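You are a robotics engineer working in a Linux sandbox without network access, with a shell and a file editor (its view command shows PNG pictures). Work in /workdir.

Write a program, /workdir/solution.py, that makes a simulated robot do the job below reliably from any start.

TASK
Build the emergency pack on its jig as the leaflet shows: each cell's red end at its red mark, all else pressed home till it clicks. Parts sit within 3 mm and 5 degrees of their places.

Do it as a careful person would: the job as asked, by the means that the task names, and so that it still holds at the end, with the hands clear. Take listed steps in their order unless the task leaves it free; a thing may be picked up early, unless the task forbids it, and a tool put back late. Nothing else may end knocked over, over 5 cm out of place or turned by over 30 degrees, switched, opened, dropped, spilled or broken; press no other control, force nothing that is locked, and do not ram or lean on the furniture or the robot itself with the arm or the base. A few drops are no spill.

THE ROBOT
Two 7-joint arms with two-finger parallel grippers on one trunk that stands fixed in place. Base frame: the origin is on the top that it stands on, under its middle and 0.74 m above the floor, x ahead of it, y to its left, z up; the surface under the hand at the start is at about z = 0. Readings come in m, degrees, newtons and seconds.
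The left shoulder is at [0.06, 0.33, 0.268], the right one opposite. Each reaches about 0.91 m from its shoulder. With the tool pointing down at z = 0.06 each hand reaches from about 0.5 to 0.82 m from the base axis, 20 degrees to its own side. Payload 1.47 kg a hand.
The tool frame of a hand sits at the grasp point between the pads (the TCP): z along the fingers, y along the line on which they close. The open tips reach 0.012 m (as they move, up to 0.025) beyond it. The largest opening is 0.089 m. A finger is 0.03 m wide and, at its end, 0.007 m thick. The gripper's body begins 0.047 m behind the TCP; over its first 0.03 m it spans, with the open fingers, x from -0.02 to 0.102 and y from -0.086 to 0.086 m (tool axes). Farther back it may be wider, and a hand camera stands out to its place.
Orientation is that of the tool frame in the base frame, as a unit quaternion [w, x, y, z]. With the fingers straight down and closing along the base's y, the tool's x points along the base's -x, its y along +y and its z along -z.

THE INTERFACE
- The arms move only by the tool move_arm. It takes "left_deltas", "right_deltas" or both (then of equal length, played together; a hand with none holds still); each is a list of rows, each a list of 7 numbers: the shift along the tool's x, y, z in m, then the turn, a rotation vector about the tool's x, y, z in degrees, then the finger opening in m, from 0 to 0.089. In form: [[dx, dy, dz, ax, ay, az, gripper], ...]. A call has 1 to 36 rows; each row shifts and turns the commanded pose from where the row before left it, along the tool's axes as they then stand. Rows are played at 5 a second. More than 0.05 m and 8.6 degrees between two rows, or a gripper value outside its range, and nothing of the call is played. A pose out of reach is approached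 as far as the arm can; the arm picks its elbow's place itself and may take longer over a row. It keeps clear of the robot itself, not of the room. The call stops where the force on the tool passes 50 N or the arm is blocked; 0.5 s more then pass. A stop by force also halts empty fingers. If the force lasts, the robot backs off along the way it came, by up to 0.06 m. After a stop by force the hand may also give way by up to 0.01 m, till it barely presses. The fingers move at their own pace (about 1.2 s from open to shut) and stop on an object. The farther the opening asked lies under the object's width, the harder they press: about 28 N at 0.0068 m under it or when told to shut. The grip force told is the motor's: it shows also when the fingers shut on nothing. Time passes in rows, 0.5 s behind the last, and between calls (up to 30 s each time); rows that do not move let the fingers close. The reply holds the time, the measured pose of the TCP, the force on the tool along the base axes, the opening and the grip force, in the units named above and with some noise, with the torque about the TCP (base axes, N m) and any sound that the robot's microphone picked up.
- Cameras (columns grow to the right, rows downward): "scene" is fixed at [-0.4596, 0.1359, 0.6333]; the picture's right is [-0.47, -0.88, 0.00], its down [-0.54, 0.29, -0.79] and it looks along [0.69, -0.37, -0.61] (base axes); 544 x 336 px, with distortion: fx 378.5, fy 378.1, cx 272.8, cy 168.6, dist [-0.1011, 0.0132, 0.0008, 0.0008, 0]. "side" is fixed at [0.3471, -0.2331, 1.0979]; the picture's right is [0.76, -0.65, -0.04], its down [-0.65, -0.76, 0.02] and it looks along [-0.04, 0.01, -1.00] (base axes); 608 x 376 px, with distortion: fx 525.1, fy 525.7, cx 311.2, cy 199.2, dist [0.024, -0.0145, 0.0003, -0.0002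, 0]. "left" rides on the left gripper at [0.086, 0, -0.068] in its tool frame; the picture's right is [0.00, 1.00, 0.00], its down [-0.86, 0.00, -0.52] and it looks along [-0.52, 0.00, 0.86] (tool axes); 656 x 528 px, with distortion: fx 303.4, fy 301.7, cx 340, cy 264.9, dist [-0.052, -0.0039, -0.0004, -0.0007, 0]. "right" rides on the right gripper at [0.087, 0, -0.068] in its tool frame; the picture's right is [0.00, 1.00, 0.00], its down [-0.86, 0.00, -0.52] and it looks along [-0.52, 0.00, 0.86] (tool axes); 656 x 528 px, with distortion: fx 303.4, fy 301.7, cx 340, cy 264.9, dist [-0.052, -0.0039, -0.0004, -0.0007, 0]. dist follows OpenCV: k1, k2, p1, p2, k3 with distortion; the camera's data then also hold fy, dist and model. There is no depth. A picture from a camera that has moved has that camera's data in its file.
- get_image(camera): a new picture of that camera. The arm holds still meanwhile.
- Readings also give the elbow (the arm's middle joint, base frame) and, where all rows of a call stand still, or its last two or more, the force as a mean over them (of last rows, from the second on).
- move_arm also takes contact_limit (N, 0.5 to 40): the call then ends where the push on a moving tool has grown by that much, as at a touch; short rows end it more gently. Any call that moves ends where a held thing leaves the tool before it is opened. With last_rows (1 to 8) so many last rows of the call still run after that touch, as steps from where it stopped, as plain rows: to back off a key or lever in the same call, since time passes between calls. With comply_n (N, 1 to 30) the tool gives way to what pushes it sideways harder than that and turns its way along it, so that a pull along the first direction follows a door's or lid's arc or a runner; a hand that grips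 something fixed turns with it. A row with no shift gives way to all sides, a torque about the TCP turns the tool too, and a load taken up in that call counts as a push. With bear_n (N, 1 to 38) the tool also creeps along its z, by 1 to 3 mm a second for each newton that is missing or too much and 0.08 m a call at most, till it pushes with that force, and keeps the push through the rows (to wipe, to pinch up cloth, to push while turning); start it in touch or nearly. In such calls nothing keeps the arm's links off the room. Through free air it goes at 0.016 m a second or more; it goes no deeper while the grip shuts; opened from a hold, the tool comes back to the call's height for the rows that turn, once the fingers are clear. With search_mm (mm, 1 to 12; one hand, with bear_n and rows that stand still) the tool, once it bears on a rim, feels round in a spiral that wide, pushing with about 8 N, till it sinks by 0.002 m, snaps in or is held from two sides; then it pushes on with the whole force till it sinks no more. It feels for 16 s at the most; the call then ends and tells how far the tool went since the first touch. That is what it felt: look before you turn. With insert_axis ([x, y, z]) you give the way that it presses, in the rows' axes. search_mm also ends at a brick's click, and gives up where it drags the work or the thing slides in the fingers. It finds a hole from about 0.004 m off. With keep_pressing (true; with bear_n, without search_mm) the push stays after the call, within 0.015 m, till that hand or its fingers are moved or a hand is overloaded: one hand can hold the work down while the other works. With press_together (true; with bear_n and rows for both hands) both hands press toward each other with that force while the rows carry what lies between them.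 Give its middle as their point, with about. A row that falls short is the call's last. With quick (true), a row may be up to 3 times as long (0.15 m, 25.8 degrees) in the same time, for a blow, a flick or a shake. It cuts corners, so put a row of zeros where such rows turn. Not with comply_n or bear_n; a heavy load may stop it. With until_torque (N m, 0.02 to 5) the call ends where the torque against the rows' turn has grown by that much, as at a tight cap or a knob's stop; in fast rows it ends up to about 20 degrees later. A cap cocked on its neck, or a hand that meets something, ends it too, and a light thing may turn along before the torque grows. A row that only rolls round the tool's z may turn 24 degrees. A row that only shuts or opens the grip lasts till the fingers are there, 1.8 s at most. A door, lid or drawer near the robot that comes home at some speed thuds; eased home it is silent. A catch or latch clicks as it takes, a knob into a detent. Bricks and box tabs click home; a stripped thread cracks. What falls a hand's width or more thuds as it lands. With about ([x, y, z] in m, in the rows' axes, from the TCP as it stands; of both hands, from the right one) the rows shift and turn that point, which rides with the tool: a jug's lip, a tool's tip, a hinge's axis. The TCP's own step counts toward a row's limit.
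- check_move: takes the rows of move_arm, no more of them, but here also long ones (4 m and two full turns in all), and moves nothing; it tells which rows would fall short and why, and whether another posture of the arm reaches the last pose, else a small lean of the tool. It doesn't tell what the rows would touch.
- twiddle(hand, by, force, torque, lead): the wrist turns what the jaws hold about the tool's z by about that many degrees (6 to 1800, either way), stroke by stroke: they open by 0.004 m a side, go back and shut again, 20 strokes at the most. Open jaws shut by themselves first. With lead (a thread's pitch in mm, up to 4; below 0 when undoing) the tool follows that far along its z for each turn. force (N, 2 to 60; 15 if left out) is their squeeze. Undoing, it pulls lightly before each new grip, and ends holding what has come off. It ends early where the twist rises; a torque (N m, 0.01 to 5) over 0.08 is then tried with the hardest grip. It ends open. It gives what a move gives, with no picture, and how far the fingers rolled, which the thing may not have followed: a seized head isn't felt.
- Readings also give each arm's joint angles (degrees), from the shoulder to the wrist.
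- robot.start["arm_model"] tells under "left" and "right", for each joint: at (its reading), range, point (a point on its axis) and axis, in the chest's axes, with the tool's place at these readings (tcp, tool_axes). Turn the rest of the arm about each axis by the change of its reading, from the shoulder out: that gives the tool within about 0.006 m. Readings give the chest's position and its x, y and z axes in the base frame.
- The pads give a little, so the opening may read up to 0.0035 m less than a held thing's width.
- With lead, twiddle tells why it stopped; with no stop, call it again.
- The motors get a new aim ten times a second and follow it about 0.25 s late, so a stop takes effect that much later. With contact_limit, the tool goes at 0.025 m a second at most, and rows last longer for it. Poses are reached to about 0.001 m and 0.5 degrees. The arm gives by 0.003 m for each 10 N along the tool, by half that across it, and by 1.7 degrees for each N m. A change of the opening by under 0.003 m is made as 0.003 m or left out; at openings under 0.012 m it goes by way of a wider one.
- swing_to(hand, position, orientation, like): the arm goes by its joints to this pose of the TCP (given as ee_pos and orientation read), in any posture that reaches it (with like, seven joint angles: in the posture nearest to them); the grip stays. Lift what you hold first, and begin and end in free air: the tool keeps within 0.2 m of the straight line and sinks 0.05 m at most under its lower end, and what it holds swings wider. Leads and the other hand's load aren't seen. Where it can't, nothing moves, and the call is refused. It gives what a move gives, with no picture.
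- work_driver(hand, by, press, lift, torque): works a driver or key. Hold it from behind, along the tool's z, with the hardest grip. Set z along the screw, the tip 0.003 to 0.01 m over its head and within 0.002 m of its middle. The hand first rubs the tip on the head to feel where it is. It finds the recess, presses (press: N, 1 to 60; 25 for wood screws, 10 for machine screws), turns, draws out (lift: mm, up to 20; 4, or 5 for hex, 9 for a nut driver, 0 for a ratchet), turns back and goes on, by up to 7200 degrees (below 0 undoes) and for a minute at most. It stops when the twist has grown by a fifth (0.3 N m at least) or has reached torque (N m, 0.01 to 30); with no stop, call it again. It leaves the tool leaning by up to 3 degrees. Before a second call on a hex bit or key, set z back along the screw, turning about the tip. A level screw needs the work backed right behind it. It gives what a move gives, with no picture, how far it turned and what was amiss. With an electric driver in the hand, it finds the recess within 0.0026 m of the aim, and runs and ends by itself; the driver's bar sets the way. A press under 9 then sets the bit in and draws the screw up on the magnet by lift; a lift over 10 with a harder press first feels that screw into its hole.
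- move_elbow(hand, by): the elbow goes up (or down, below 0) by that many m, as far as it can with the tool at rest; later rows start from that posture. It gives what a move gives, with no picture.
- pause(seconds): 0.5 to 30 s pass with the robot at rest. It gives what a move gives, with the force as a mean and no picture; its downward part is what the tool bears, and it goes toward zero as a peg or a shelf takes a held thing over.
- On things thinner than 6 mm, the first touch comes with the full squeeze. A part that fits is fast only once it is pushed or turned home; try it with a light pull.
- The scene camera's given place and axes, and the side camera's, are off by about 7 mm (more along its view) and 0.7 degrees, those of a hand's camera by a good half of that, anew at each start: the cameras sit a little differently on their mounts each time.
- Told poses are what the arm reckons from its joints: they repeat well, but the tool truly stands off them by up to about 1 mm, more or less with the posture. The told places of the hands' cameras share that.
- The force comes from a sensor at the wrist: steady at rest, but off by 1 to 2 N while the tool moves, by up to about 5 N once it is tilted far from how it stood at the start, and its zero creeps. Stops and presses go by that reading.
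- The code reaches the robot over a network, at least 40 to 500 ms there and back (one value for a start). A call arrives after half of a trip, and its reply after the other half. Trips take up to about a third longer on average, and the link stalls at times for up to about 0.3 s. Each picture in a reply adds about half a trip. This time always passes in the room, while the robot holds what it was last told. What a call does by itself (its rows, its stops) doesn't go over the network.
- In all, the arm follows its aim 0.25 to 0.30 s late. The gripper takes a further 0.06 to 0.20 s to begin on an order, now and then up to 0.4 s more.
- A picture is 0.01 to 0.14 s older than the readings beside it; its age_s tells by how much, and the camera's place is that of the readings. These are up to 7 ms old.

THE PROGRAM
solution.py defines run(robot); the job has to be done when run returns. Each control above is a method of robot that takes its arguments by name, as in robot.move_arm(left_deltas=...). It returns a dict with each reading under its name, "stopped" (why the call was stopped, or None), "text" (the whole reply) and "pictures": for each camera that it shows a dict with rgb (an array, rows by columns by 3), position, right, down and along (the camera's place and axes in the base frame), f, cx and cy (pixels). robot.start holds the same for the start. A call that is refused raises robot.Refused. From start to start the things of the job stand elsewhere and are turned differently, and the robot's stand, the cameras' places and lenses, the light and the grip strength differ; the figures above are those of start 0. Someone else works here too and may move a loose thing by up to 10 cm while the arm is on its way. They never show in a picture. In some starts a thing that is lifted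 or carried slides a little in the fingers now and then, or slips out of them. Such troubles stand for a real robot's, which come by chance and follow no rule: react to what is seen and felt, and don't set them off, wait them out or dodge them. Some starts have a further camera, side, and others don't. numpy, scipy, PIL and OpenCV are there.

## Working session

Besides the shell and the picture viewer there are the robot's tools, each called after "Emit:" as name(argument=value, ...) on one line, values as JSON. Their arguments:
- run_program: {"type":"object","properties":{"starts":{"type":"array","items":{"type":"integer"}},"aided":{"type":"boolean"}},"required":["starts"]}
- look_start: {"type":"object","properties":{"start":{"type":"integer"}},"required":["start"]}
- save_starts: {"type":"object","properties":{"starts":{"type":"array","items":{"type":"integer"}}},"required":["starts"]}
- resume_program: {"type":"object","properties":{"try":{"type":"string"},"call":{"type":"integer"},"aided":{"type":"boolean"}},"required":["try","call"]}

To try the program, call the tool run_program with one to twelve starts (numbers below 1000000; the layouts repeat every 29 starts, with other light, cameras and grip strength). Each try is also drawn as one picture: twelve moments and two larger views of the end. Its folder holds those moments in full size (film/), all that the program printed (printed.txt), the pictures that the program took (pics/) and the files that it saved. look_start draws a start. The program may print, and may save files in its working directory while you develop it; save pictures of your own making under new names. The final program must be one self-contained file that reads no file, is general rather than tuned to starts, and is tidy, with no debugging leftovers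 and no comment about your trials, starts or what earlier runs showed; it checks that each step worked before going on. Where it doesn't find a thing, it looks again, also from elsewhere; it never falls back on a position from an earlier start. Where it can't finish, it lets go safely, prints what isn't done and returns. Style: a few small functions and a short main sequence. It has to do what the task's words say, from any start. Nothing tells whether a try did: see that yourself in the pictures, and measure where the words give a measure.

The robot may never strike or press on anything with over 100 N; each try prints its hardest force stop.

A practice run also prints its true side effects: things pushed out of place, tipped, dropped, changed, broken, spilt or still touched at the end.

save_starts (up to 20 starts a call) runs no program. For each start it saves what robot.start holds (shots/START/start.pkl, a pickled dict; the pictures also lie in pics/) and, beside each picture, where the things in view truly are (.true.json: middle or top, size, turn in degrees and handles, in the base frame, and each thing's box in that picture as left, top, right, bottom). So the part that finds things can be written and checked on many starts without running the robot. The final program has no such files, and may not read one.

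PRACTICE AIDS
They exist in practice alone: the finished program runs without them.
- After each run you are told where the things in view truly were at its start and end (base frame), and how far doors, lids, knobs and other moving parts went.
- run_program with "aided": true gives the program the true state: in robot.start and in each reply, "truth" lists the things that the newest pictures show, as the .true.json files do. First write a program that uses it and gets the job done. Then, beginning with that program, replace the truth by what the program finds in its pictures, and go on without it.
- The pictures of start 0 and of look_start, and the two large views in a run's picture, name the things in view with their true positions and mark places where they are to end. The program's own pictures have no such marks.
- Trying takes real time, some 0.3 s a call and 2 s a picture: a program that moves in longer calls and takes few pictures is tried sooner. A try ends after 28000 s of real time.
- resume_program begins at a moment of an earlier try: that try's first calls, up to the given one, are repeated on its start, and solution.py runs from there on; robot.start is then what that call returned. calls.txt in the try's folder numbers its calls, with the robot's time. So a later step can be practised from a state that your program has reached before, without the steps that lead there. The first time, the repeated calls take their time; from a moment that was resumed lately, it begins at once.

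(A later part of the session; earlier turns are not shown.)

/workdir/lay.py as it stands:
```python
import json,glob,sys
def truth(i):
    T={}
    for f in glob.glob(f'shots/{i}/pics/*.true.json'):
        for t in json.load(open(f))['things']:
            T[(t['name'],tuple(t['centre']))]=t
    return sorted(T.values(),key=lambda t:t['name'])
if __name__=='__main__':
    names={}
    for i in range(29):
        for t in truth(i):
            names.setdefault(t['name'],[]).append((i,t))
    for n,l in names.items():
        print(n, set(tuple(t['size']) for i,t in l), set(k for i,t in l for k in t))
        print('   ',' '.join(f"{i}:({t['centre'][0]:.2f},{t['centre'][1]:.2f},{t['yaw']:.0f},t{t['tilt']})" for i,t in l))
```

```bash
cd /workdir; cat src/d_arm.py src/e_bench.py
```

```text
# ---------------------------------------------------------------- the arms

OPEN = .089


class Arm:
    """One arm with its gripper and camera. While it holds a thing, held is that thing's pose in the tool frame."""

    def __init__(self, robot, name, bench):
        self.robot, self.name, self.bench = robot, name, bench
        self.chain = Chain(robot.start['arm_model'][name], np.array(robot.start['chest position']))
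        self.opening, self.load, self.held, self.rest, self.correction = OPEN, None, None, None, np.eye(4)
        self.read(robot.start)
        self.mount = inverse(self.pose) @ Picture(robot.start['pictures'][name]).told

    def read(self, reply):
        w, x, y, z = reply[self.name + '_orientation']
        self.pose = shift(*reply[self.name + '_ee_pos'])
        self.pose[:3, :3] = Rotation.from_quat([x, y, z, w]).as_matrix()
        self.q = np.radians(reply[self.name + '_joint angles'])
        self.force, self.width = np.array(reply[self.name + '_ft_force']), reply[self.name + '_opening']
        return reply

    @property
    def other(self):
        return next(arm for arm in self.bench.arms if arm is not self)

    @property
    def parked(self):
        return abs(self.q - self.rest).max() < .3

    def picture(self):
        picture = Picture(self.robot.get_image(camera=self.name)['pictures'][self.name], self.correction)
        self.pose = picture.told @ inverse(self.mount)
        self.bench.dress(picture, self)
        log_picture(self, picture)  #dev
        return picture

    def balls(self, q, opening, points=np.zeros((0, 3))):
        """The hand, with further points in its frame, and the links as balls in the base frame, for each posture."""
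        T, places, _ = self.chain.forward(q)
        hand = np.r_[hand_balls(opening), np.c_[points, np.zeros(len(points))]]
        centres = hand[:, :3] @ T[:, :3, :3].transpose(0, 2, 1) + T[:, None, :3, 3]
        hand = np.concatenate([centres, np.broadcast_to(hand[:, 3:], centres.shape[:2] + (1,))], 2)
        return hand, arm_balls(places)

    def blocks(self, q):
        """The arm in a posture as obstacles."""
        balls = np.concatenate(self.balls(q, self.opening), 1)[0]
        return [block(shift(*ball[:3]), (0, 0, 0), ball[3] + .01) for ball in balls if ball[3] > .014]

    def room(self, q, blocks, opening, points=np.zeros((0, 3))):
        """The clearance of postures from the obstacles and from the arm's own upper part."""
        hand, links = self.balls(q, opening, points)
        own = np.linalg.norm(hand[:, :, None, :3] - links[:, None, :3, :3], axis=3) - hand[:, :, 3:] - .055
        return np.minimum(own.min((1, 2)), clearance(np.concatenate([hand, links[:, 2:]], 1), blocks))

    def costs(self, poses, opening, things, lift=0., margin=0.):
        """Postures this high over tool poses, and how awkward each pose is: infinitely, if it cannot be taken.

        After failures the costs are shuffled a little, so that the next attempt goes another way.
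        """
        q, ok = self.chain.solve(poses)
        cost = np.full(len(q), np.inf)
        if ok.any():
            fixed = self.room(q[ok], self.bench.fixed + self.other.blocks(self.other.rest), opening)
            near = self.room(q[ok], [TOP] + [thing.block() for thing in things], opening)
            tight = np.maximum(0, 1 - fixed / .04) + .3 * np.maximum(0, 1 - near / .006)
            cost[ok] = np.where((fixed > .008) & (near > margin), self.chain.strain(q[ok]) + tight, np.inf)
        ok = np.flatnonzero(cost < np.inf)
        if lift and len(ok):
            q[ok], reached = self.chain.solve(raised(np.asarray(poses)[ok], lift), q[ok])
            cost[ok[~reached]] = np.inf
        luck = np.random.default_rng(self.bench.failures).random(len(q)) * min(self.bench.failures, 3) / 2
        return q, cost + luck + .3 * self.parked

    def stations(self, ends):
        """Lists of postures by way of which a swing may go, the plainest first."""
        yield []
        poses = self.chain.forward(ends)[0]
        lifted = ends
        for rise in (.04, .1, .2):
            q, ok = self.chain.solve([raised(T, np.clip(rise + .1 - T[2, 3], 0, rise)) for T in poses], ends)
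            q = np.where(ok[:, None], q, lifted)
            lifted = q if rise < .2 else lifted
            yield from ([q[0]], [q[1]], [q[0], q[1]])
        random = np.random.default_rng(0)
        for spread in np.linspace(0, 1, 60):
            shoulder, elbow = np.radians([-15, 125]) + spread * random.uniform(-.6, .6, 2)
            q = ends * [1, 0, 0, 0, 0, 0, 1] + [0, shoulder, 0, elbow, 0, np.pi - elbow - shoulder, 0]
            q[:, 0] = np.clip(ends[:, 0] + ends[:, 2] + spread * random.uniform(-.7, .7, 2), -3, 3)
            middle = q[0] + random.uniform(.2, .8) * (q[1] - q[0])
            wind = [np.r_[middle[:6], end[6]] for end in ends]
            for via in ([q[0]], [q[1]], [middle], [q[0], q[1]], wind, [q[0], *wind, q[1]]):
                yield from (via, [lifted[0], *via, lifted[1]])

    def route(self, goal):
        """Postures that lead to the goal posture through free air, or None."""
        blocks = [TOP, *self.bench.fixed, *self.other.blocks(self.other.q), *[t.block() for t in self.bench.things]]
        points = moved(self.held, self.load.kind.shape.frame(count=7)) if self.load else np.zeros((0, 3))
        ends = np.array([self.q, goal])
        least = self.room(ends, blocks, self.opening, points) - .003

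        @functools.cache
        def free(a, b):
            q = a + np.linspace(0, 1, int(abs(np.subtract(b, a)).max() / .07) + 2)[:, None] * np.subtract(b, a)
            wanted = np.minimum(.025, (least + .015 * abs(q[:, None] - ends).max(2)).min(1))
            return (self.room(q, blocks, self.opening, points) > wanted).all()

        for via in self.stations(ends):
            path = [tuple(q) for q in (self.q, *via, goal)]
            if all(free(a, b) for a, b in zip(path, path[1:])):
                return np.array(path[1:])
        return None

    def swing(self, goal):
        """Goes by the joints to a posture, once the other arm is out of the way."""
        if goal is not self.rest:
            self.other.park()
        path = self.route(goal)
        if path is None:
            raise Trouble(f'the {self.name} arm has no free way')
        for station in path:
            for q in np.linspace(self.q, station, int(abs(station - self.q)[0] / 1.1) + 2)[1:]:
                if abs(q - self.q).max() > .002:
                    self.swing_once(q)

    def swing_once(self, q):
        T = self.chain.forward(q)[0][0]
        x, y, z, w = Rotation.from_matrix(T[:3, :3]).as_quat().tolist()
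        try:
            reply = self.read(self.robot.swing_to(hand=self.name, position=T[:3, 3].tolist(), orientation=[w, x, y, z],
                                                  like=np.degrees(q).tolist()))
        except self.robot.Refused as refusal:
            raise Trouble(f'the {self.name} arm was refused: {refusal}')
        log_swing(self, q, reply)  #dev
        if reply['stopped']:
            raise Trouble(f'the {self.name} arm was stopped: {reply["stopped"]}')

    def park(self):
        if not self.parked:
            self.swing(self.rest)

    def play(self, rows, **options):
        reply = self.read(self.robot.move_arm(**{self.name + '_deltas': rows}, **options))
        log_move(self, rows, options, reply)  #dev
        return reply

    def line(self, goal, step=.015, **options):
        """Goes straight to a pose, in rows of about this length."""
        far, angle = gap(self.pose, goal)
        count = min(36, int(max(far / step, angle / 4)) + 1)
        twist = rotation_vector(inverse(self.pose) @ goal) / count
        way = (goal[:3, 3] - self.pose[:3, 3]) / count
        return self.play([[*((self.pose @ turn(*twist * i))[:3, :3].T @ way).tolist(), *twist.tolist(), self.opening]
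                          for i in range(count)], **options)

    def rise(self, height, **options):
        return self.line(raised(self.pose, height), **options)

    def stay(self, rows=1, **options):
        return self.play([[0, 0, 0, 0, 0, 0, self.opening]] * rows, **options)

    def grip(self, opening):
        if opening != self.opening:
            self.opening = float(opening)
            self.stay()


# ---------------------------------------------------------------- the bench

BENCH = np.array([.64, .43])  # half sizes; the jig is in the middle, partitions stand beyond its +x and +y
SQUARE = .01


def viewpoints(target, distance, pitches):
    """Tool poses all round a target that have it in the free middle of the hand camera's picture."""
    aim = np.array([.0865, 0, -.068]) + distance * np.array([-.36, 0, .93])
    return np.array([shift(*target) @ down(yaw, pitch) @ shift(*-aim) for yaw in range(0, 360, 20) for pitch in pitches])


class Bench:
    """What is known of the bench: the jig, the leaflet, the parts, and which squares have been seen, and seen bare."""

    def __init__(self, robot):
        self.robot, self.arms = robot, [Arm(robot, name, self) for name in ('left', 'right')]
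        self.stand = stand_blocks([arm.chain.foot for arm in self.arms])
        self.jig = self.leaflet = None
        self.loose, self.seated, self.failures = [], [], 0
        self.grid = np.stack(np.meshgrid(*[np.arange(SQUARE / 2 - half, half, SQUARE) for half in BENCH], [0]), -1)[:, :, 0]
        self.seen, self.bare = np.zeros((2, *self.grid.shape[:2]), bool)

    @property
    def things(self):
        return [self.jig, *self.seated, *self.loose]

    @property
    def squares(self):
        return moved(self.jig.pose, self.grid)

    @property
    def tall(self):
        """What stands up from the bench: the robot's stand and the leaflet with its prop."""
        if self.leaflet is None:
            return self.stand
        sheet, foot = self.leaflet.pose, self.leaflet.pose @ inverse(LEAN)
        return self.stand + [block(sheet @ shift(0, .163, -.035), (.21, .163, .035), .008),
                             block(foot @ shift(0, .165, .09), (.21, .03, .09), .008)]

    @property
    def fixed(self):
        return self.tall + [block(self.jig.pose @ shift(x=BENCH[0] + 1), (1, 5, 5), .02),
                            block(self.jig.pose @ shift(y=BENCH[1] + 1), (5, 1, 5), .02)]

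    def dress(self, picture, taker=None):
        """Tells a picture what is in view, and hides the robot, the leaflet and the room in it."""
        if taker:
            tool = inverse(taker.mount @ taker.correction)
            picture.riders = {Thing(hand_kind(round(taker.width / MM)), taker.pose): tool}
            if taker.load:
                picture.riders[taker.load] = tool @ taker.held
        picture.scene = [self.leaflet, self.jig, *self.seated] if self.leaflet else []
        blocks = [*self.tall]
        for arm in self.arms:
            links = arm.balls(arm.q, arm.opening)[1][0]
            blocks += [block(shift(*b[:3]), (0, 0, 0), b[3]) for b in links] if arm is taker else arm.blocks(arm.q)

        def covered(rays):
            mask = blocked(picture.eye, rays, blocks) | (rays[:, 2] > -.1)
            for thing, local in picture.riders.items():
                mask |= thing.kind.shape.hit(local, rays @ picture.camera[:3, :3])[1] >= 0
            if self.leaflet:
                ground = picture.eye - rays * picture.eye[2] / np.minimum(rays[:, 2:], -.1)
                mask |= (abs(moved(inverse(self.jig.pose), ground)[:, :2]) > BENCH - .01).any(1)
            return mask

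        picture.hide(covered)

    def find_jig(self):
        """Finds the jig, and the leaflet behind it, which tells the jig's ends apart."""
        shots = self.robot.start['pictures']
        for attempt in range(5):
            pictures = [Picture(data) for data in shots.values()]
            for name, picture in zip(shots, pictures):
                self.dress(picture, next((arm for arm in self.arms if arm.name == name), None))
            jigs = [jig for picture in pictures for jig in candidates(picture, JIG, []) if jig.score > .6]
            if jigs:
                self.jig = max(jigs, key=lambda jig: jig.score - .2 * jig.distance)
                if self.find_leaflet(pictures):
                    return
            for arm in self.arms:
                arm.line(raised(arm.pose, .02) @ turn(z=-35 * np.sign(arm.q[6]) * arm.chain.sense), contact_limit=8)
            shots = {name: self.robot.get_image(camera=name)['pictures'][name] for name in shots}
        raise Trouble('the jig and the leaflet were not found')

    def find_leaflet(self, pictures):
        sheet = np.random.default_rng(0).uniform((-.26, -.05, 0), (.26, .376, 0), (400, 3))
        on_it = np.where((abs(sheet - LEAFLET.shape.middle) < LEAFLET.shape.size / 2)[:, :2].all(1), 1, -1)
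        paper = np.zeros(len(COLOURS))
        paper[[CODE['grey'], CODE['bench'], CODE['wall']]] = .5, -1, -1

        def rate(poses):
            points = (poses @ LEAN)[:, None, :3, 3] + sheet @ (poses @ LEAN)[:, :3, :3].transpose(0, 2, 1)
            return sum(paper[picture.colour_at(picture.project(points))] @ on_it for picture in pictures) / len(sheet)

        behind = planar(*np.meshgrid(np.arange(-.2, .21, .03), np.arange(.05, .28, .025), (-8, 0, 8)))
        sides = [self.jig.pose, self.jig.pose @ turn(z=180)]
        (pose, score), side = max(((climb(rate, side @ behind, .02, 5), side) for side in sides), key=lambda s: s[0][1])
        log('leaflet', score, [float(round(climb(rate, side @ behind, .02)[1], 2)) for side in sides])  #dev
        if score > .3:
            leaflet = Thing(LEAFLET, pose @ LEAN)
            leaflet.pose = settle(leaflet, pictures, (8, 5), (5, 5, 0, 0, 0, 2))[0]
            self.jig.pose, self.leaflet = side, leaflet
        return self.leaflet is not None

    def make_room(self):
        """Folds each arm into a posture, turned away from the work, in which it waits."""
        for arm in self.arms:
            q = np.tile(np.radians([0, -22, 0, 108, 0, 94, 0]), (67, 1))
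            q[:, 0] = np.radians(np.arange(-165, 166, 5))
            hands = arm.chain.forward(q)[0][:, :2, 3]
            work, mate = (np.linalg.norm(hands - spot, axis=1) for spot in (self.jig.pose[:2, 3], arm.other.chain.foot))
            free = arm.room(q, self.fixed, OPEN) > .035
            sector = np.cumsum(~free)
            free &= sector == sector[np.argmin(work + ~free)]
            worth = np.minimum(work, .55) + np.minimum(mate, .8) - .05 * abs(q[:, 0] - q[work.argmin(), 0])
            arm.rest = q[np.argmax(worth + 9 * free)]
        with contextlib.suppress(Trouble):
            self.arms[1].park()
        for arm in self.arms:
            arm.park()

    def look(self, target, distance, arms=None, pitches=(25, 0, -20), wish=lambda sights: 0):
        """Takes a hand camera to where it sees the target; wish is the cost of each direction from the target."""
        poses = np.concatenate([viewpoints(target, distance * farther, pitches) for farther in (1, 1.35)])
        sights = poses[:, :3, :3] @ self.arms[0].mount[:3, 3] + poses[:, :3, 3] - target
        lines = target + sights[:, None] * np.linspace(.1, 1, 10)[:, None]
        hidden = clearance(np.concatenate([lines, 0 * lines[..., :1]], 2), self.tall) < 0
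        lengths = np.linalg.norm(sights, axis=1)
        options = []
        for arm in arms or self.arms:
            q, cost = arm.costs(poses, OPEN, self.things, margin=.01)
            cost += wish(sights / lengths[:, None]) + 3 * (lengths / distance - 1) + 9 * hidden
            cost += .12 * abs(q - arm.q).max(1)
            options += [(c, arm, posture) for c, posture in zip(cost, q) if c < 9]
        for _, arm, posture in sorted(options, key=lambda option: option[0])[:4]:
            arm.other.park()
            if arm.route(posture) is not None:
                arm.grip(OPEN)
                arm.swing(posture)
                return arm, arm.picture()
        raise Trouble('no camera can get a view of the place')

    def calibrate(self, arm):
        """Finds how the hand camera sits on its mount, and the jig's exact place, from views all round the jig."""
        pictures = []
        for way, pitch in ((0, 10), (90, -10), (180, 10), (270, 20)):
            side = self.jig.pose[:3, :3] @ turn(z=way)[:3, 0]
            pictures.append(self.look(self.jig.middle, .21, [arm], (pitch, 0), lambda sights: -4 * sights @ side + 2)[1])
            if len(pictures) == 1:
                self.jig.pose = settle(self.jig, pictures, (30, 20, 10, 4), (20, 20, 0, 0, 0, 4))[0]
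        x, support = adjust([(picture, self.jig) for picture in pictures],
                            lambda x: [inverse(p.told @ nudge(x[6:])) @ self.jig.pose @ nudge(x) for p in pictures],
                            (5, 5, 0, 0, 0, 2, 4, 4, 4, .6, .6, .6), (16, 10, 5, 3, 2))
        log('calibrated', arm.name, x, support)  #dev
        if support < .4:
            raise Trouble(f'the {arm.name} camera could not be checked against the jig')
        arm.correction, self.jig.pose = nudge(x[6:]), self.jig.pose @ nudge(x)
        for picture in pictures:
            picture.camera = picture.told @ arm.correction
            self.update(picture)
        pose, support = settle(self.leaflet, pictures, (30, 20, 10, 4), (15, 15, 0, 0, 0, 4))
        log('leaflet', inverse(self.leaflet.pose @ inverse(LEAN)) @ pose[:, 3] * 1e3, support)  #dev
        if support > .25:
            self.leaflet.pose = pose

    def update(self, picture):
        """Takes in the loose parts that a picture shows, and forgets those that it shows to be gone."""
        squares = self.squares
        colours = picture.colour_at(picture.project(squares))
        near = np.linalg.norm(squares - picture.eye, axis=2) < .5
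        self.seen |= near & (colours != CODE['hidden'])
        self.bare |= near & (colours == CODE['bench'])
        for thing in list(self.loose):
            colours = picture.colour_at(picture.project(moved(thing.pose, thing.kind.shape.skin[0])))
            if np.mean(colours == CODE['bench']) > .7 and np.linalg.norm(thing.middle - picture.eye) < .4:
                self.loose.remove(thing)
        wanted = [kind for kind in KINDS if any(kind is step[0] for step in STEPS[len(self.seated):])]
        for thing in detect(picture, wanted, [self.jig, *self.seated]):
            rivals = [other for other in self.loose if overlap(thing, other)]
            if all(thing.merit > other.merit for other in rivals):
                self.loose = [other for other in self.loose if other not in rivals] + [thing]
        log_things(self)  #dev

    def explore(self, near):
        """Looks at a stretch of the bench near a point that has not been seen yet, if there is one."""
        squares = self.squares
        feet = np.min([np.linalg.norm(squares[..., :2] - arm.chain.foot, axis=2) for arm in self.arms], 0)
        under = clearance(np.c_[squares.reshape(-1, 3), np.zeros(feet.size)][:, None], self.tall).reshape(feet.shape)
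        unseen = ~self.seen & (feet < .9) & (under > .015) & (abs(self.grid[..., :2]) < BENCH - .02).all(2)
        worth = cv2.blur(unseen.astype(float), (21, 21)) * unseen
        if worth.max() < .02:
            return False
        target = squares[np.unravel_index(np.argmax(worth * np.exp(-np.linalg.norm(squares - near, axis=2) / .15)), feet.shape)]
        self.seen |= np.linalg.norm(squares - target, axis=2) < .04
        with contextlib.suppress(Trouble):
            self.update(self.look(target, .3, pitches=(10, -5, -20))[1])
        return True

    def openness(self, spots, points, thing):
        """How far the points, taken to each of the spots, stay from anything but bare bench and this thing."""
        squares = self.squares
        balls = np.c_[squares.reshape(-1, 3), np.zeros(self.bare.size)][:, None]
        free = self.bare | (np.linalg.norm(squares - thing.middle, axis=2) < .02)
        free &= clearance(balls, [t.block() for t in self.things if t is not thing]).reshape(free.shape) > .006
        distance = (cv2.distanceTransform(np.pad(free, 1).astype(np.uint8), cv2.DIST_L2, 5) - .5) * SQUARE
        local = inverse(self.jig.pose) @ spots
        places = points @ local[:, :2, :3].transpose(0, 2, 1) + local[:, None, :2, 3]
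        return sample(distance, (places + BENCH) / SQUARE + .5).min(1)

    def suspects(self, kind):
        """The loose things that may be of a kind, the likeliest first; small ones are easily mistaken from afar."""
        return sorted((thing for thing in self.loose if thing.kind is kind or kind.small and thing.kind.small
                       and not thing.sure and FAMILY[thing.kind.mark] == FAMILY[kind.mark]),
                      key=lambda thing: -thing.score - (thing.kind is kind) - thing.sure)

    def survey(self):
        """Looks over the bench until there is something for each step."""
        for _ in range(10):
            alikes = [(kind.small and FAMILY[kind.mark]) or kind.name for kind, _ in STEPS]
            found = [(t.kind.small and FAMILY[t.kind.mark]) or t.kind.name for t in self.loose if t.score > .65]
            if all(found.count(key) >= alikes.count(key) for key in alikes) or not self.explore(self.jig.middle):
                return

    def examine(self, thing):
        """Looks closely at a thing until it is clear what it is and how it lies; None if it is not there."""
        picture = self.look(thing.middle, .09 + .4 * thing.kind.shape.size.max(), pitches=(25, 5, -20),
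                            wish=lambda sights: thing.kind.small * 5 * np.maximum(0, sights[:, 2] - .7))[1]
        self.loose.remove(thing)
        self.update(picture)
        near = [other for other in self.suspects(thing.kind) if np.linalg.norm(other.middle - thing.middle) < .02]
        if not near:
            return None
        thing, pictures = near[0], [picture]
        if thing.kind.small:
            kinds = {kind for kind, _ in STEPS[len(self.seated):] if kind.small and FAMILY[kind.mark] == FAMILY[thing.kind.mark]}
            while True:
                best, second, *_ = guesses = identify(kinds, pictures, thing.middle)
                log_guesses(guesses)  #dev
                if best.score > second.score + .15 or len(pictures) == 3:
                    break
                pictures.append(self.look(best.middle, .1, wish=lambda sights: 3 - 4 * np.max(
                    [-sights @ guess.pose[:3, 2] for guess in (best, second)], 0))[1])
            thing.kind, thing.pose = best.kind, best.pose
        thing.sure = True
        return thing

    def find(self, kind):
        """A loose part of a kind, freshly examined."""
        last, rounds = self.jig.middle, 0
        for _ in range(40):
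            suspects = self.suspects(kind)
            if suspects:
                last, thing = suspects[0].middle, self.examine(suspects[0])
                if thing and thing.kind is kind:
                    return thing
            elif not rounds or not self.explore(last):
                if rounds == 2:
                    break
                self.seen[:], rounds = False, rounds + 1
        raise Trouble(f'no {kind.name} was found')
```

```bash
cd /workdir; cat src/f_plan.py dev/lib.py dev/nolog.py dev/plantest.py dev/mont.py
```

```text
# ---------------------------------------------------------------- planning how to take and put a part

LIFT = .036
SLACK = .012  # how much wider than a part the fingers are opened
TIP_FROM, TIP_TO = 15, -64  # the pitch of the hand in taking a part that lies on its side, and in standing it up

Plan = collections.namedtuple('Plan', 'cost arm grasp width goal')


def pinch(point, yaw, pitch, floor, width, back=0.):
    """The tool with its fingertips over a point, or back from it toward the camera, their lowest corner at floor."""
    tips = shift(point[0], point[1], floor + .0143 * abs(np.sin(np.radians(pitch)))) @ turn(z=yaw) @ shift(x=-back)
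    return tips @ down(0, pitch) @ shift(z=-tip_reach(width))


def span(thing, yaw):
    """How wide a thing is for fingers whose camera faces along yaw."""
    return np.ptp(moved(turn(z=-yaw) @ thing.pose, thing.kind.shape.corners)[:, 1])


def best_grasps(bench, thing, tools, width, extra=0.):
    """For each arm that can take a thing with one of these tool poses, the best way."""
    others = [other for other in bench.things if other is not thing]
    for arm in bench.arms:
        cost = arm.costs(tools, width + SLACK, others, LIFT)[1] + (extra(arm) if callable(extra) else extra)
        if cost.min() < np.inf:
            yield Plan(cost.min(), arm, inverse(thing.pose) @ tools[cost.argmin()], width, None)


def seating_plans(bench, thing, seat):
    """Ways to take an upright thing so that the same hold brings it into its seat."""
    kind, pitches = thing.kind, np.array([0, 0, -12, -12, 12, 12])
    grasps = np.array([pinch(kind.hold, kind.facing + 180 * (i % 2), pitch, kind.hold[2], kind.width)
                       for i, pitch in enumerate(pitches)])

    def at_seat(arm):
        cost = arm.costs(bench.jig.pose @ seat @ grasps, kind.width + SLACK, [], LIFT)[1] + abs(pitches) / 8
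        return np.tile(cost, len(kind.twins))

    tools = np.concatenate([thing.pose @ twin @ grasps for twin in kind.twins])
    return best_grasps(bench, thing, tools, kind.width, at_seat)


def tipping_plans(bench, thing):
    """Ways to take a small thing by the corners of the pads, so that a quarter turn brings its top further up."""
    top = thing.pose[:3, 2]
    for way in [top] if abs(top[2]) < .7 else [side * thing.pose[:3, axis] for axis in (0, 1) for side in (-1, 1)]:
        yaw = heading(-way)
        back = .0165 - span(thing, yaw + 90) / 2
        tools = [pinch(thing.middle, yaw, TIP_FROM, 1.3 * MM, span(thing, yaw), back)]
        yield from best_grasps(bench, thing, tools, span(thing, yaw))


def moving_plans(bench, thing):
    """Ways to take a thing just to put it elsewhere."""
    kind, pitches = thing.kind, np.array([0, -12, 12, -22, 22, -30, 30, -38])
    level = thing.pose[:3, np.argmin(abs(thing.pose[2, :2]) + (0, -.5))]
    for yaw in heading(level) - 90 + np.arange(0, 360, 90 if kind.small else 180):
        width = span(thing, yaw) if kind.small else kind.width
        point = (*thing.middle[:2], 1.5 * MM) if kind.small else moved(thing.pose, kind.hold)
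        tools = [pinch(point, yaw, pitch, point[2], width, -np.clip(.3 * pitch, -8, 8) * MM) for pitch in pitches]
        yield from best_grasps(bench, thing, tools, width, abs(pitches) / 30)


def next_plans(bench, thing, seat):
    return sorted(seating_plans(bench, thing, seat) if thing.upright else tipping_plans(bench, thing),
                  key=lambda plan: plan.cost)


def with_goal(bench, thing, seat, plan, tipping):
    """The plan with a free spot to put the thing on from which the next step works, or None."""
    tool = thing.pose @ plan.grasp
    pitch = TIP_TO - TIP_FROM if tipping else 0
    posed = resting(thing.kind.shape, tool @ turn(y=-pitch) @ inverse(plan.grasp))[0]
    ended = resting(thing.kind.shape, tool @ turn(y=90 * tipping) @ inverse(plan.grasp))[0]
    others = [other for other in bench.things if other is not thing]
    hand = hand_balls(plan.width + SLACK)
    hand = moved(posed @ plan.grasp, hand[moved(posed @ plan.grasp, hand[:, :3])[:, 2] - hand[:, 3] < .035, :3])
    random, squares = np.random.default_rng(bench.failures), bench.squares.reshape(-1, 3)
    squares = squares[abs(np.linalg.norm(squares[:, :2] - plan.arm.chain.foot, axis=1) - .48) < .24]
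    spots = planar(*squares[random.integers(len(squares), size=3000), :2].T, random.uniform(0, 360, 3000))
    room = np.minimum(bench.openness(spots, moved(posed, thing.kind.shape.frame()), thing) - .02,
                      bench.openness(spots, hand, thing) - .012)
    detour = sum(np.linalg.norm(spots[:, :3, 3] - end, axis=1) for end in (thing.middle, bench.jig.middle))
    keep = np.flatnonzero(room > 0)[np.argsort((detour + .4 * random.random(len(spots)))[room > 0])[:150]]
    if not len(keep):
        return None
    cost = plan.arm.costs(spots[keep] @ posed @ plan.grasp, plan.width + SLACK, others, LIFT)[1]
    cost += 1.5 * detour[keep] + np.maximum(0, 1 - room[keep] / .03)
    plans = []
    for i in np.argsort(cost)[:12]:
        if cost[i] < np.inf and not (plans and cost[i] > min(plan.cost for plan in plans) - .5):
            then = [step.cost for step in next_plans(bench, Thing(thing.kind, spots[keep[i]] @ ended), seat)]
            plans += [plan._replace(cost=cost[i] + c, goal=spots[keep[i]] @ posed) for c in then[:1]]
    return min(plans, key=lambda plan: plan.cost, default=None)


def choose_plan(bench, thing, seat):
    """How to go on with a thing: to its seat (then the goal is None), upright, or to a better place."""
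    direct = next_plans(bench, thing, seat)
    options = [(plan, not thing.upright) for plan in direct if plan.cost < 3.5]
    if thing.upright and options:
        return direct[0]
    options += [(plan, False) for plan in sorted(moving_plans(bench, thing), key=lambda plan: plan.cost)[:4]
                if not direct or plan.cost < direct[0].cost - 1 or direct[0].cost < 3.5]
    options += [(plan, True) for plan in direct if not thing.upright and plan.cost >= 3.5]
    for plan, tipping in options:
        plan = with_goal(bench, thing, seat, plan, tipping)
        if plan:
            return plan
    if thing.upright and direct:
        return direct[0]
    bench.explore(bench.jig.middle)
    raise Trouble(f'no way was found to take the {thing.kind.name}')


import sys,pickle,time,glob,json,os; sys.path.insert(0,'/workdir/dev'); sys.path.insert(0,'/workdir')
from mont import *
import lay
for f in sorted(glob.glob('/workdir/src/*.py')): exec(compile(open(f).read(),f,'exec'))
def paint(pic): return (PALETTE[pic.classes]).astype(np.uint8)
def draw(im,pic,thing,col=(255,0,255),s=1,off=(0,0)):
    L=inverse(pic.camera)@thing.pose; pts,n,ch=outline(pic,thing,L)
    for p in pic.pixels(moved(L,pts)): cv2.circle(im,tuple(int(v) for v in np.round(((p-off+.5)*s-.5)*16)),12,col,-1,cv2.LINE_AA,4)
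    return im
def zoom(pic,things,s=3,pad=20,gamma=1,around=None):
    px=np.concatenate([pic.project(moved(t.pose,t.kind.shape.frame())) for t in (around or things)])
    lo=np.clip(px.min(0)-pad,0,600).astype(int); hi=np.clip(px.max(0)+pad,10,700).astype(int)
    im=cv2.resize((255*(pic.rgb[lo[1]:hi[1],lo[0]:hi[0]].clip(0,255)/255)**gamma).astype(np.uint8),None,fx=s,fy=s,interpolation=cv2.INTER_CUBIC)
    for t,c in zip(things,[(255,0,255),(0,255,255),(255,255,0)]*9): draw(im,pic,t,c,s,lo)
    return im
exec(open('/workdir/dev/nolog.py').read())
class Fake:
    class Refused(Exception): pass
    def __init__(s,i): s.start=pickle.load(open(f'/workdir/shots/{i}/start.pkl','rb'))
def true_jig(i):
    cells=[t for t in lay.truth(i) if 'cell' in t['name']]
    return shift(*np.mean([t['centre'] for t in cells],0)[:2])@turn(z=cells[0]['yaw'])@shift(-.255,.11)
def true_leaflet(i):
    t=[t for t in lay.truth(i) if 'leaf' in t['name']][0]
    return shift(*t['centre'][:2])@turn(z=t['yaw'])@shift(y=-.0965)
class Sim(Fake):
    """kinematics only"""
    def __init__(s,i): Fake.__init__(s,i); s.state={k:v for k,v in s.start.items() if k!='pictures'}; s.state['stopped']=None; s.n=0
    def put(s,hand,q):
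        T=s.bench.arms[hand=='right'].chain.forward(q)[0][0]; x,y,z,w=Rotation.from_matrix(T[:3,:3]).as_quat()
        s.state.update({hand+'_ee_pos':T[:3,3],hand+'_orientation':[w,x,y,z],hand+'_joint angles':np.degrees(q)}); return s.state
    def swing_to(s,hand,position,orientation,like): s.n+=1; return s.put(hand,np.radians(like))
    def move_arm(s,left_deltas=None,right_deltas=None,**k):
        hand='left' if left_deltas else 'right'; a=s.bench.arms[hand=='right']; T=a.pose
        for r in left_deltas or right_deltas: T=T@shift(*r[:3])@turn(*r[3:6])
        s.state[hand+'_opening']=r[6]
        return s.put(hand,a.chain.solve(T,a.q)[0][0])
def sim_bench(i):
    r=Sim(i); r.bench=B=Bench(r); return B
KEY={'case':CASE,'board':BOARD,'fuse':FUSE,'relay':RELAY,'green lamp':GREEN,'orange':ORANGE,'cord':CORD,'cell':CELL,'lid':LID,'cover':COVER,'lens':LENS,'button':BUTTON}
def kind_of(n): return next((k for s,k in KEY.items() if s in n),None)
def true_bench(i,rng=None):
    B=sim_bench(i); B.jig=Thing(JIG,true_jig(i)); B.leaflet=Thing(LEAFLET,true_leaflet(i)@LEAN); B.make_room()
    for t in lay.truth(i):
        k=kind_of(t['name'])
        if k:
            rest=k.rests[1 if k is FUSE else 2 if k in(GREEN,ORANGE,CORD) else 0]
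            B.loose.append(Thing(k,shift(*t['centre'][:2])@turn(z=t['yaw']+(rng.integers(4)*90 if rng and k.socket else 0))@rest))
    sq=B.squares; balls=np.c_[sq.reshape(-1,3),np.zeros(B.bare.size)][:,None]
    B.bare=(clearance(balls,[t.block() for t in B.things]+B.tall).reshape(B.bare.shape)>.01)&(abs(B.grid[...,0])<.5)&(abs(B.grid[...,1]+.05)<.3); B.seen[:]=True
    return B
def log(*a): print(*[np.round(v,2) if isinstance(v,(float,np.ndarray)) else v for v in a])
def log_picture(*a): pass
def log_swing(*a): pass
def log_move(*a): pass
def log_things(*a): pass
def log_guesses(*a): pass
from lib import *
def test(i,seed=0):
    B=true_bench(i,np.random.default_rng(seed)); out=[]; t0=time.time(); worst=0
    for kind,seat in STEPS:
        thing=next(t for t in B.loose if t.kind is kind); s=kind.name[:4]+':'
        try:
            for n in range(4):
                t=time.time(); plan=choose_plan(B,thing,seat); arm=plan.arm
                tool=thing.pose@plan.grasp; arm.opening=plan.width+SLACK
                arm.swing(arm.costs([tool],arm.opening,[],LIFT)[0][0])
                B.loose.remove(thing); arm.load,arm.held=thing,inverse(plan.grasp); arm.opening=plan.width
                goal=plan.goal if plan.goal is not None else B.jig.pose@seat
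                g=plan.grasp
                if plan.goal is None: g=max((inverse(tw)@g for tw in kind.twins),key=lambda g:-np.linalg.norm(g[:2,3]-kind.hold[:2])-abs(g[0,2])*.01-arm.costs([goal@g],arm.opening,[],LIFT)[1][0]*.001); arm.held=inverse(g)
                arm.swing(arm.costs([goal@g],arm.opening,[],LIFT)[0][0]); arm.load=None
                worst=max(worst,time.time()-t)
                if plan.goal is None:
                    thing.pose=goal; B.seated.append(thing); s+=arm.name[0].upper()+(f'{plan.cost:.0f}' if plan.cost>1.5 else ''); break
                tip=abs(goal[2,2]-thing.pose[2,2])>.5
                thing.pose=(shift(*goal[:2,3])@turn(z=heading(goal[:,1])-90) if kind is not FUSE else shift(*goal[:2,3])@turn(z=heading(goal[:,0]))) if tip else goal
                B.loose.append(thing); s+=arm.name[0]+('t' if tip else 'm')
            else: s+='LOOP'
        except Trouble as e:
            s+='FAIL '+str(e)
            for a in B.arms: a.load=None
            if thing in B.loose: B.loose.remove(thing)
        out.append(s)
    print(i,round(time.time()-t0),round(worst),B.robot.n,' '.join(out),flush=True)
for i in map(int,sys.argv[1:]): test(i)
import pickle,sys,cv2,numpy as np
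def montage(ims,cols,out,scale=1):
    h=max(i.shape[0] for i in ims); w=max(i.shape[1] for i in ims)
    ims=[cv2.copyMakeBorder(i,0,h-i.shape[0],0,w-i.shape[1],0) for i in ims]
    while len(ims)%cols: ims.append(np.zeros_like(ims[0]))
    m=np.vstack([np.hstack(ims[r:r+cols]) for r in range(0,len(ims),cols)])
    if scale!=1: m=cv2.resize(m,None,fx=scale,fy=scale,interpolation=cv2.INTER_CUBIC if scale>1 else cv2.INTER_AREA)
    cv2.imwrite(out,m[...,::-1])
def crop(im,x,y,w,h,s=1,gain=1):
    c=cv2.convertScaleAbs(im[max(0,y):y+h,max(0,x):x+w],alpha=gain)
    return cv2.resize(c,None,fx=s,fy=s,interpolation=cv2.INTER_CUBIC)
def grid_view(pic,T,z,rng,s,step=10,gamma=1):
    a,b=np.meshgrid(np.arange(rng[0],rng[1],s),np.arange(rng[3],rng[2],-s))
    P=np.stack([a,b,0*a+z],-1)*1e-3
    im=(255*(pic.sample(P@T[:3,:3].T+T[:3,3])/255.)**gamma).astype(np.uint8)
    for u in np.arange(-300,300,step):
        for v in np.arange(-300,300,step):
            cv2.circle(im,(int(round((u-rng[0])/s)),int(round((rng[3]-v)/s))),2 if u%50==0 and v%50==0 else 1,(255,255,0) if u==0 or v==0 else (255,0,255),-1)
    return im
```

```bash
cd /workdir; cat lay.py; ls runs runs/008_start25 view | head -80; cat runs/008_start25/calls.txt | head -20
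```

```text
import json,glob,sys
def truth(i):
    T={}
    for f in glob.glob(f'shots/{i}/pics/*.true.json'):
        for t in json.load(open(f))['things']:
            T[(t['name'],tuple(t['centre']))]=t
    return sorted(T.values(),key=lambda t:t['name'])
if __name__=='__main__':
    names={}
    for i in range(29):
        for t in truth(i):
            names.setdefault(t['name'],[]).append((i,t))
    for n,l in names.items():
        print(n, set(tuple(t['size']) for i,t in l), set(k for i,t in l for k in t))
        print('   ',' '.join(f"{i}:({t['centre'][0]:.2f},{t['centre'][1]:.2f},{t['yaw']:.0f},t{t['tilt']})" for i,t in l))
runs:
003_start8
004_start8
005_start4
006_start4
007_start23
008_start25

runs/008_start25:
S.pkl
calls.txt
film
film.png
pics
printed.txt
solution.py

view:
a.png
b.png
c.png
scene0.png
scene1.png
side0.png
side1.png
1 3.2 s swing_to
2 6.5 s swing_to
3 6.6 s get_image
4 7.7 s swing_to
5 9.6 s swing_to
6 9.7 s get_image
7 11.1 s swing_to
8 13.4 s swing_to
9 13.5 s get_image
10 14.9 s swing_to
11 15.0 s get_image
12 17.1 s swing_to
13 17.2 s get_image
14 18.4 s swing_to
15 18.5 s get_image
16 21.9 s swing_to
17 21.9 s get_image
18 23.7 s swing_to
19 26.7 s swing_to
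20 26.8 s get_image
```

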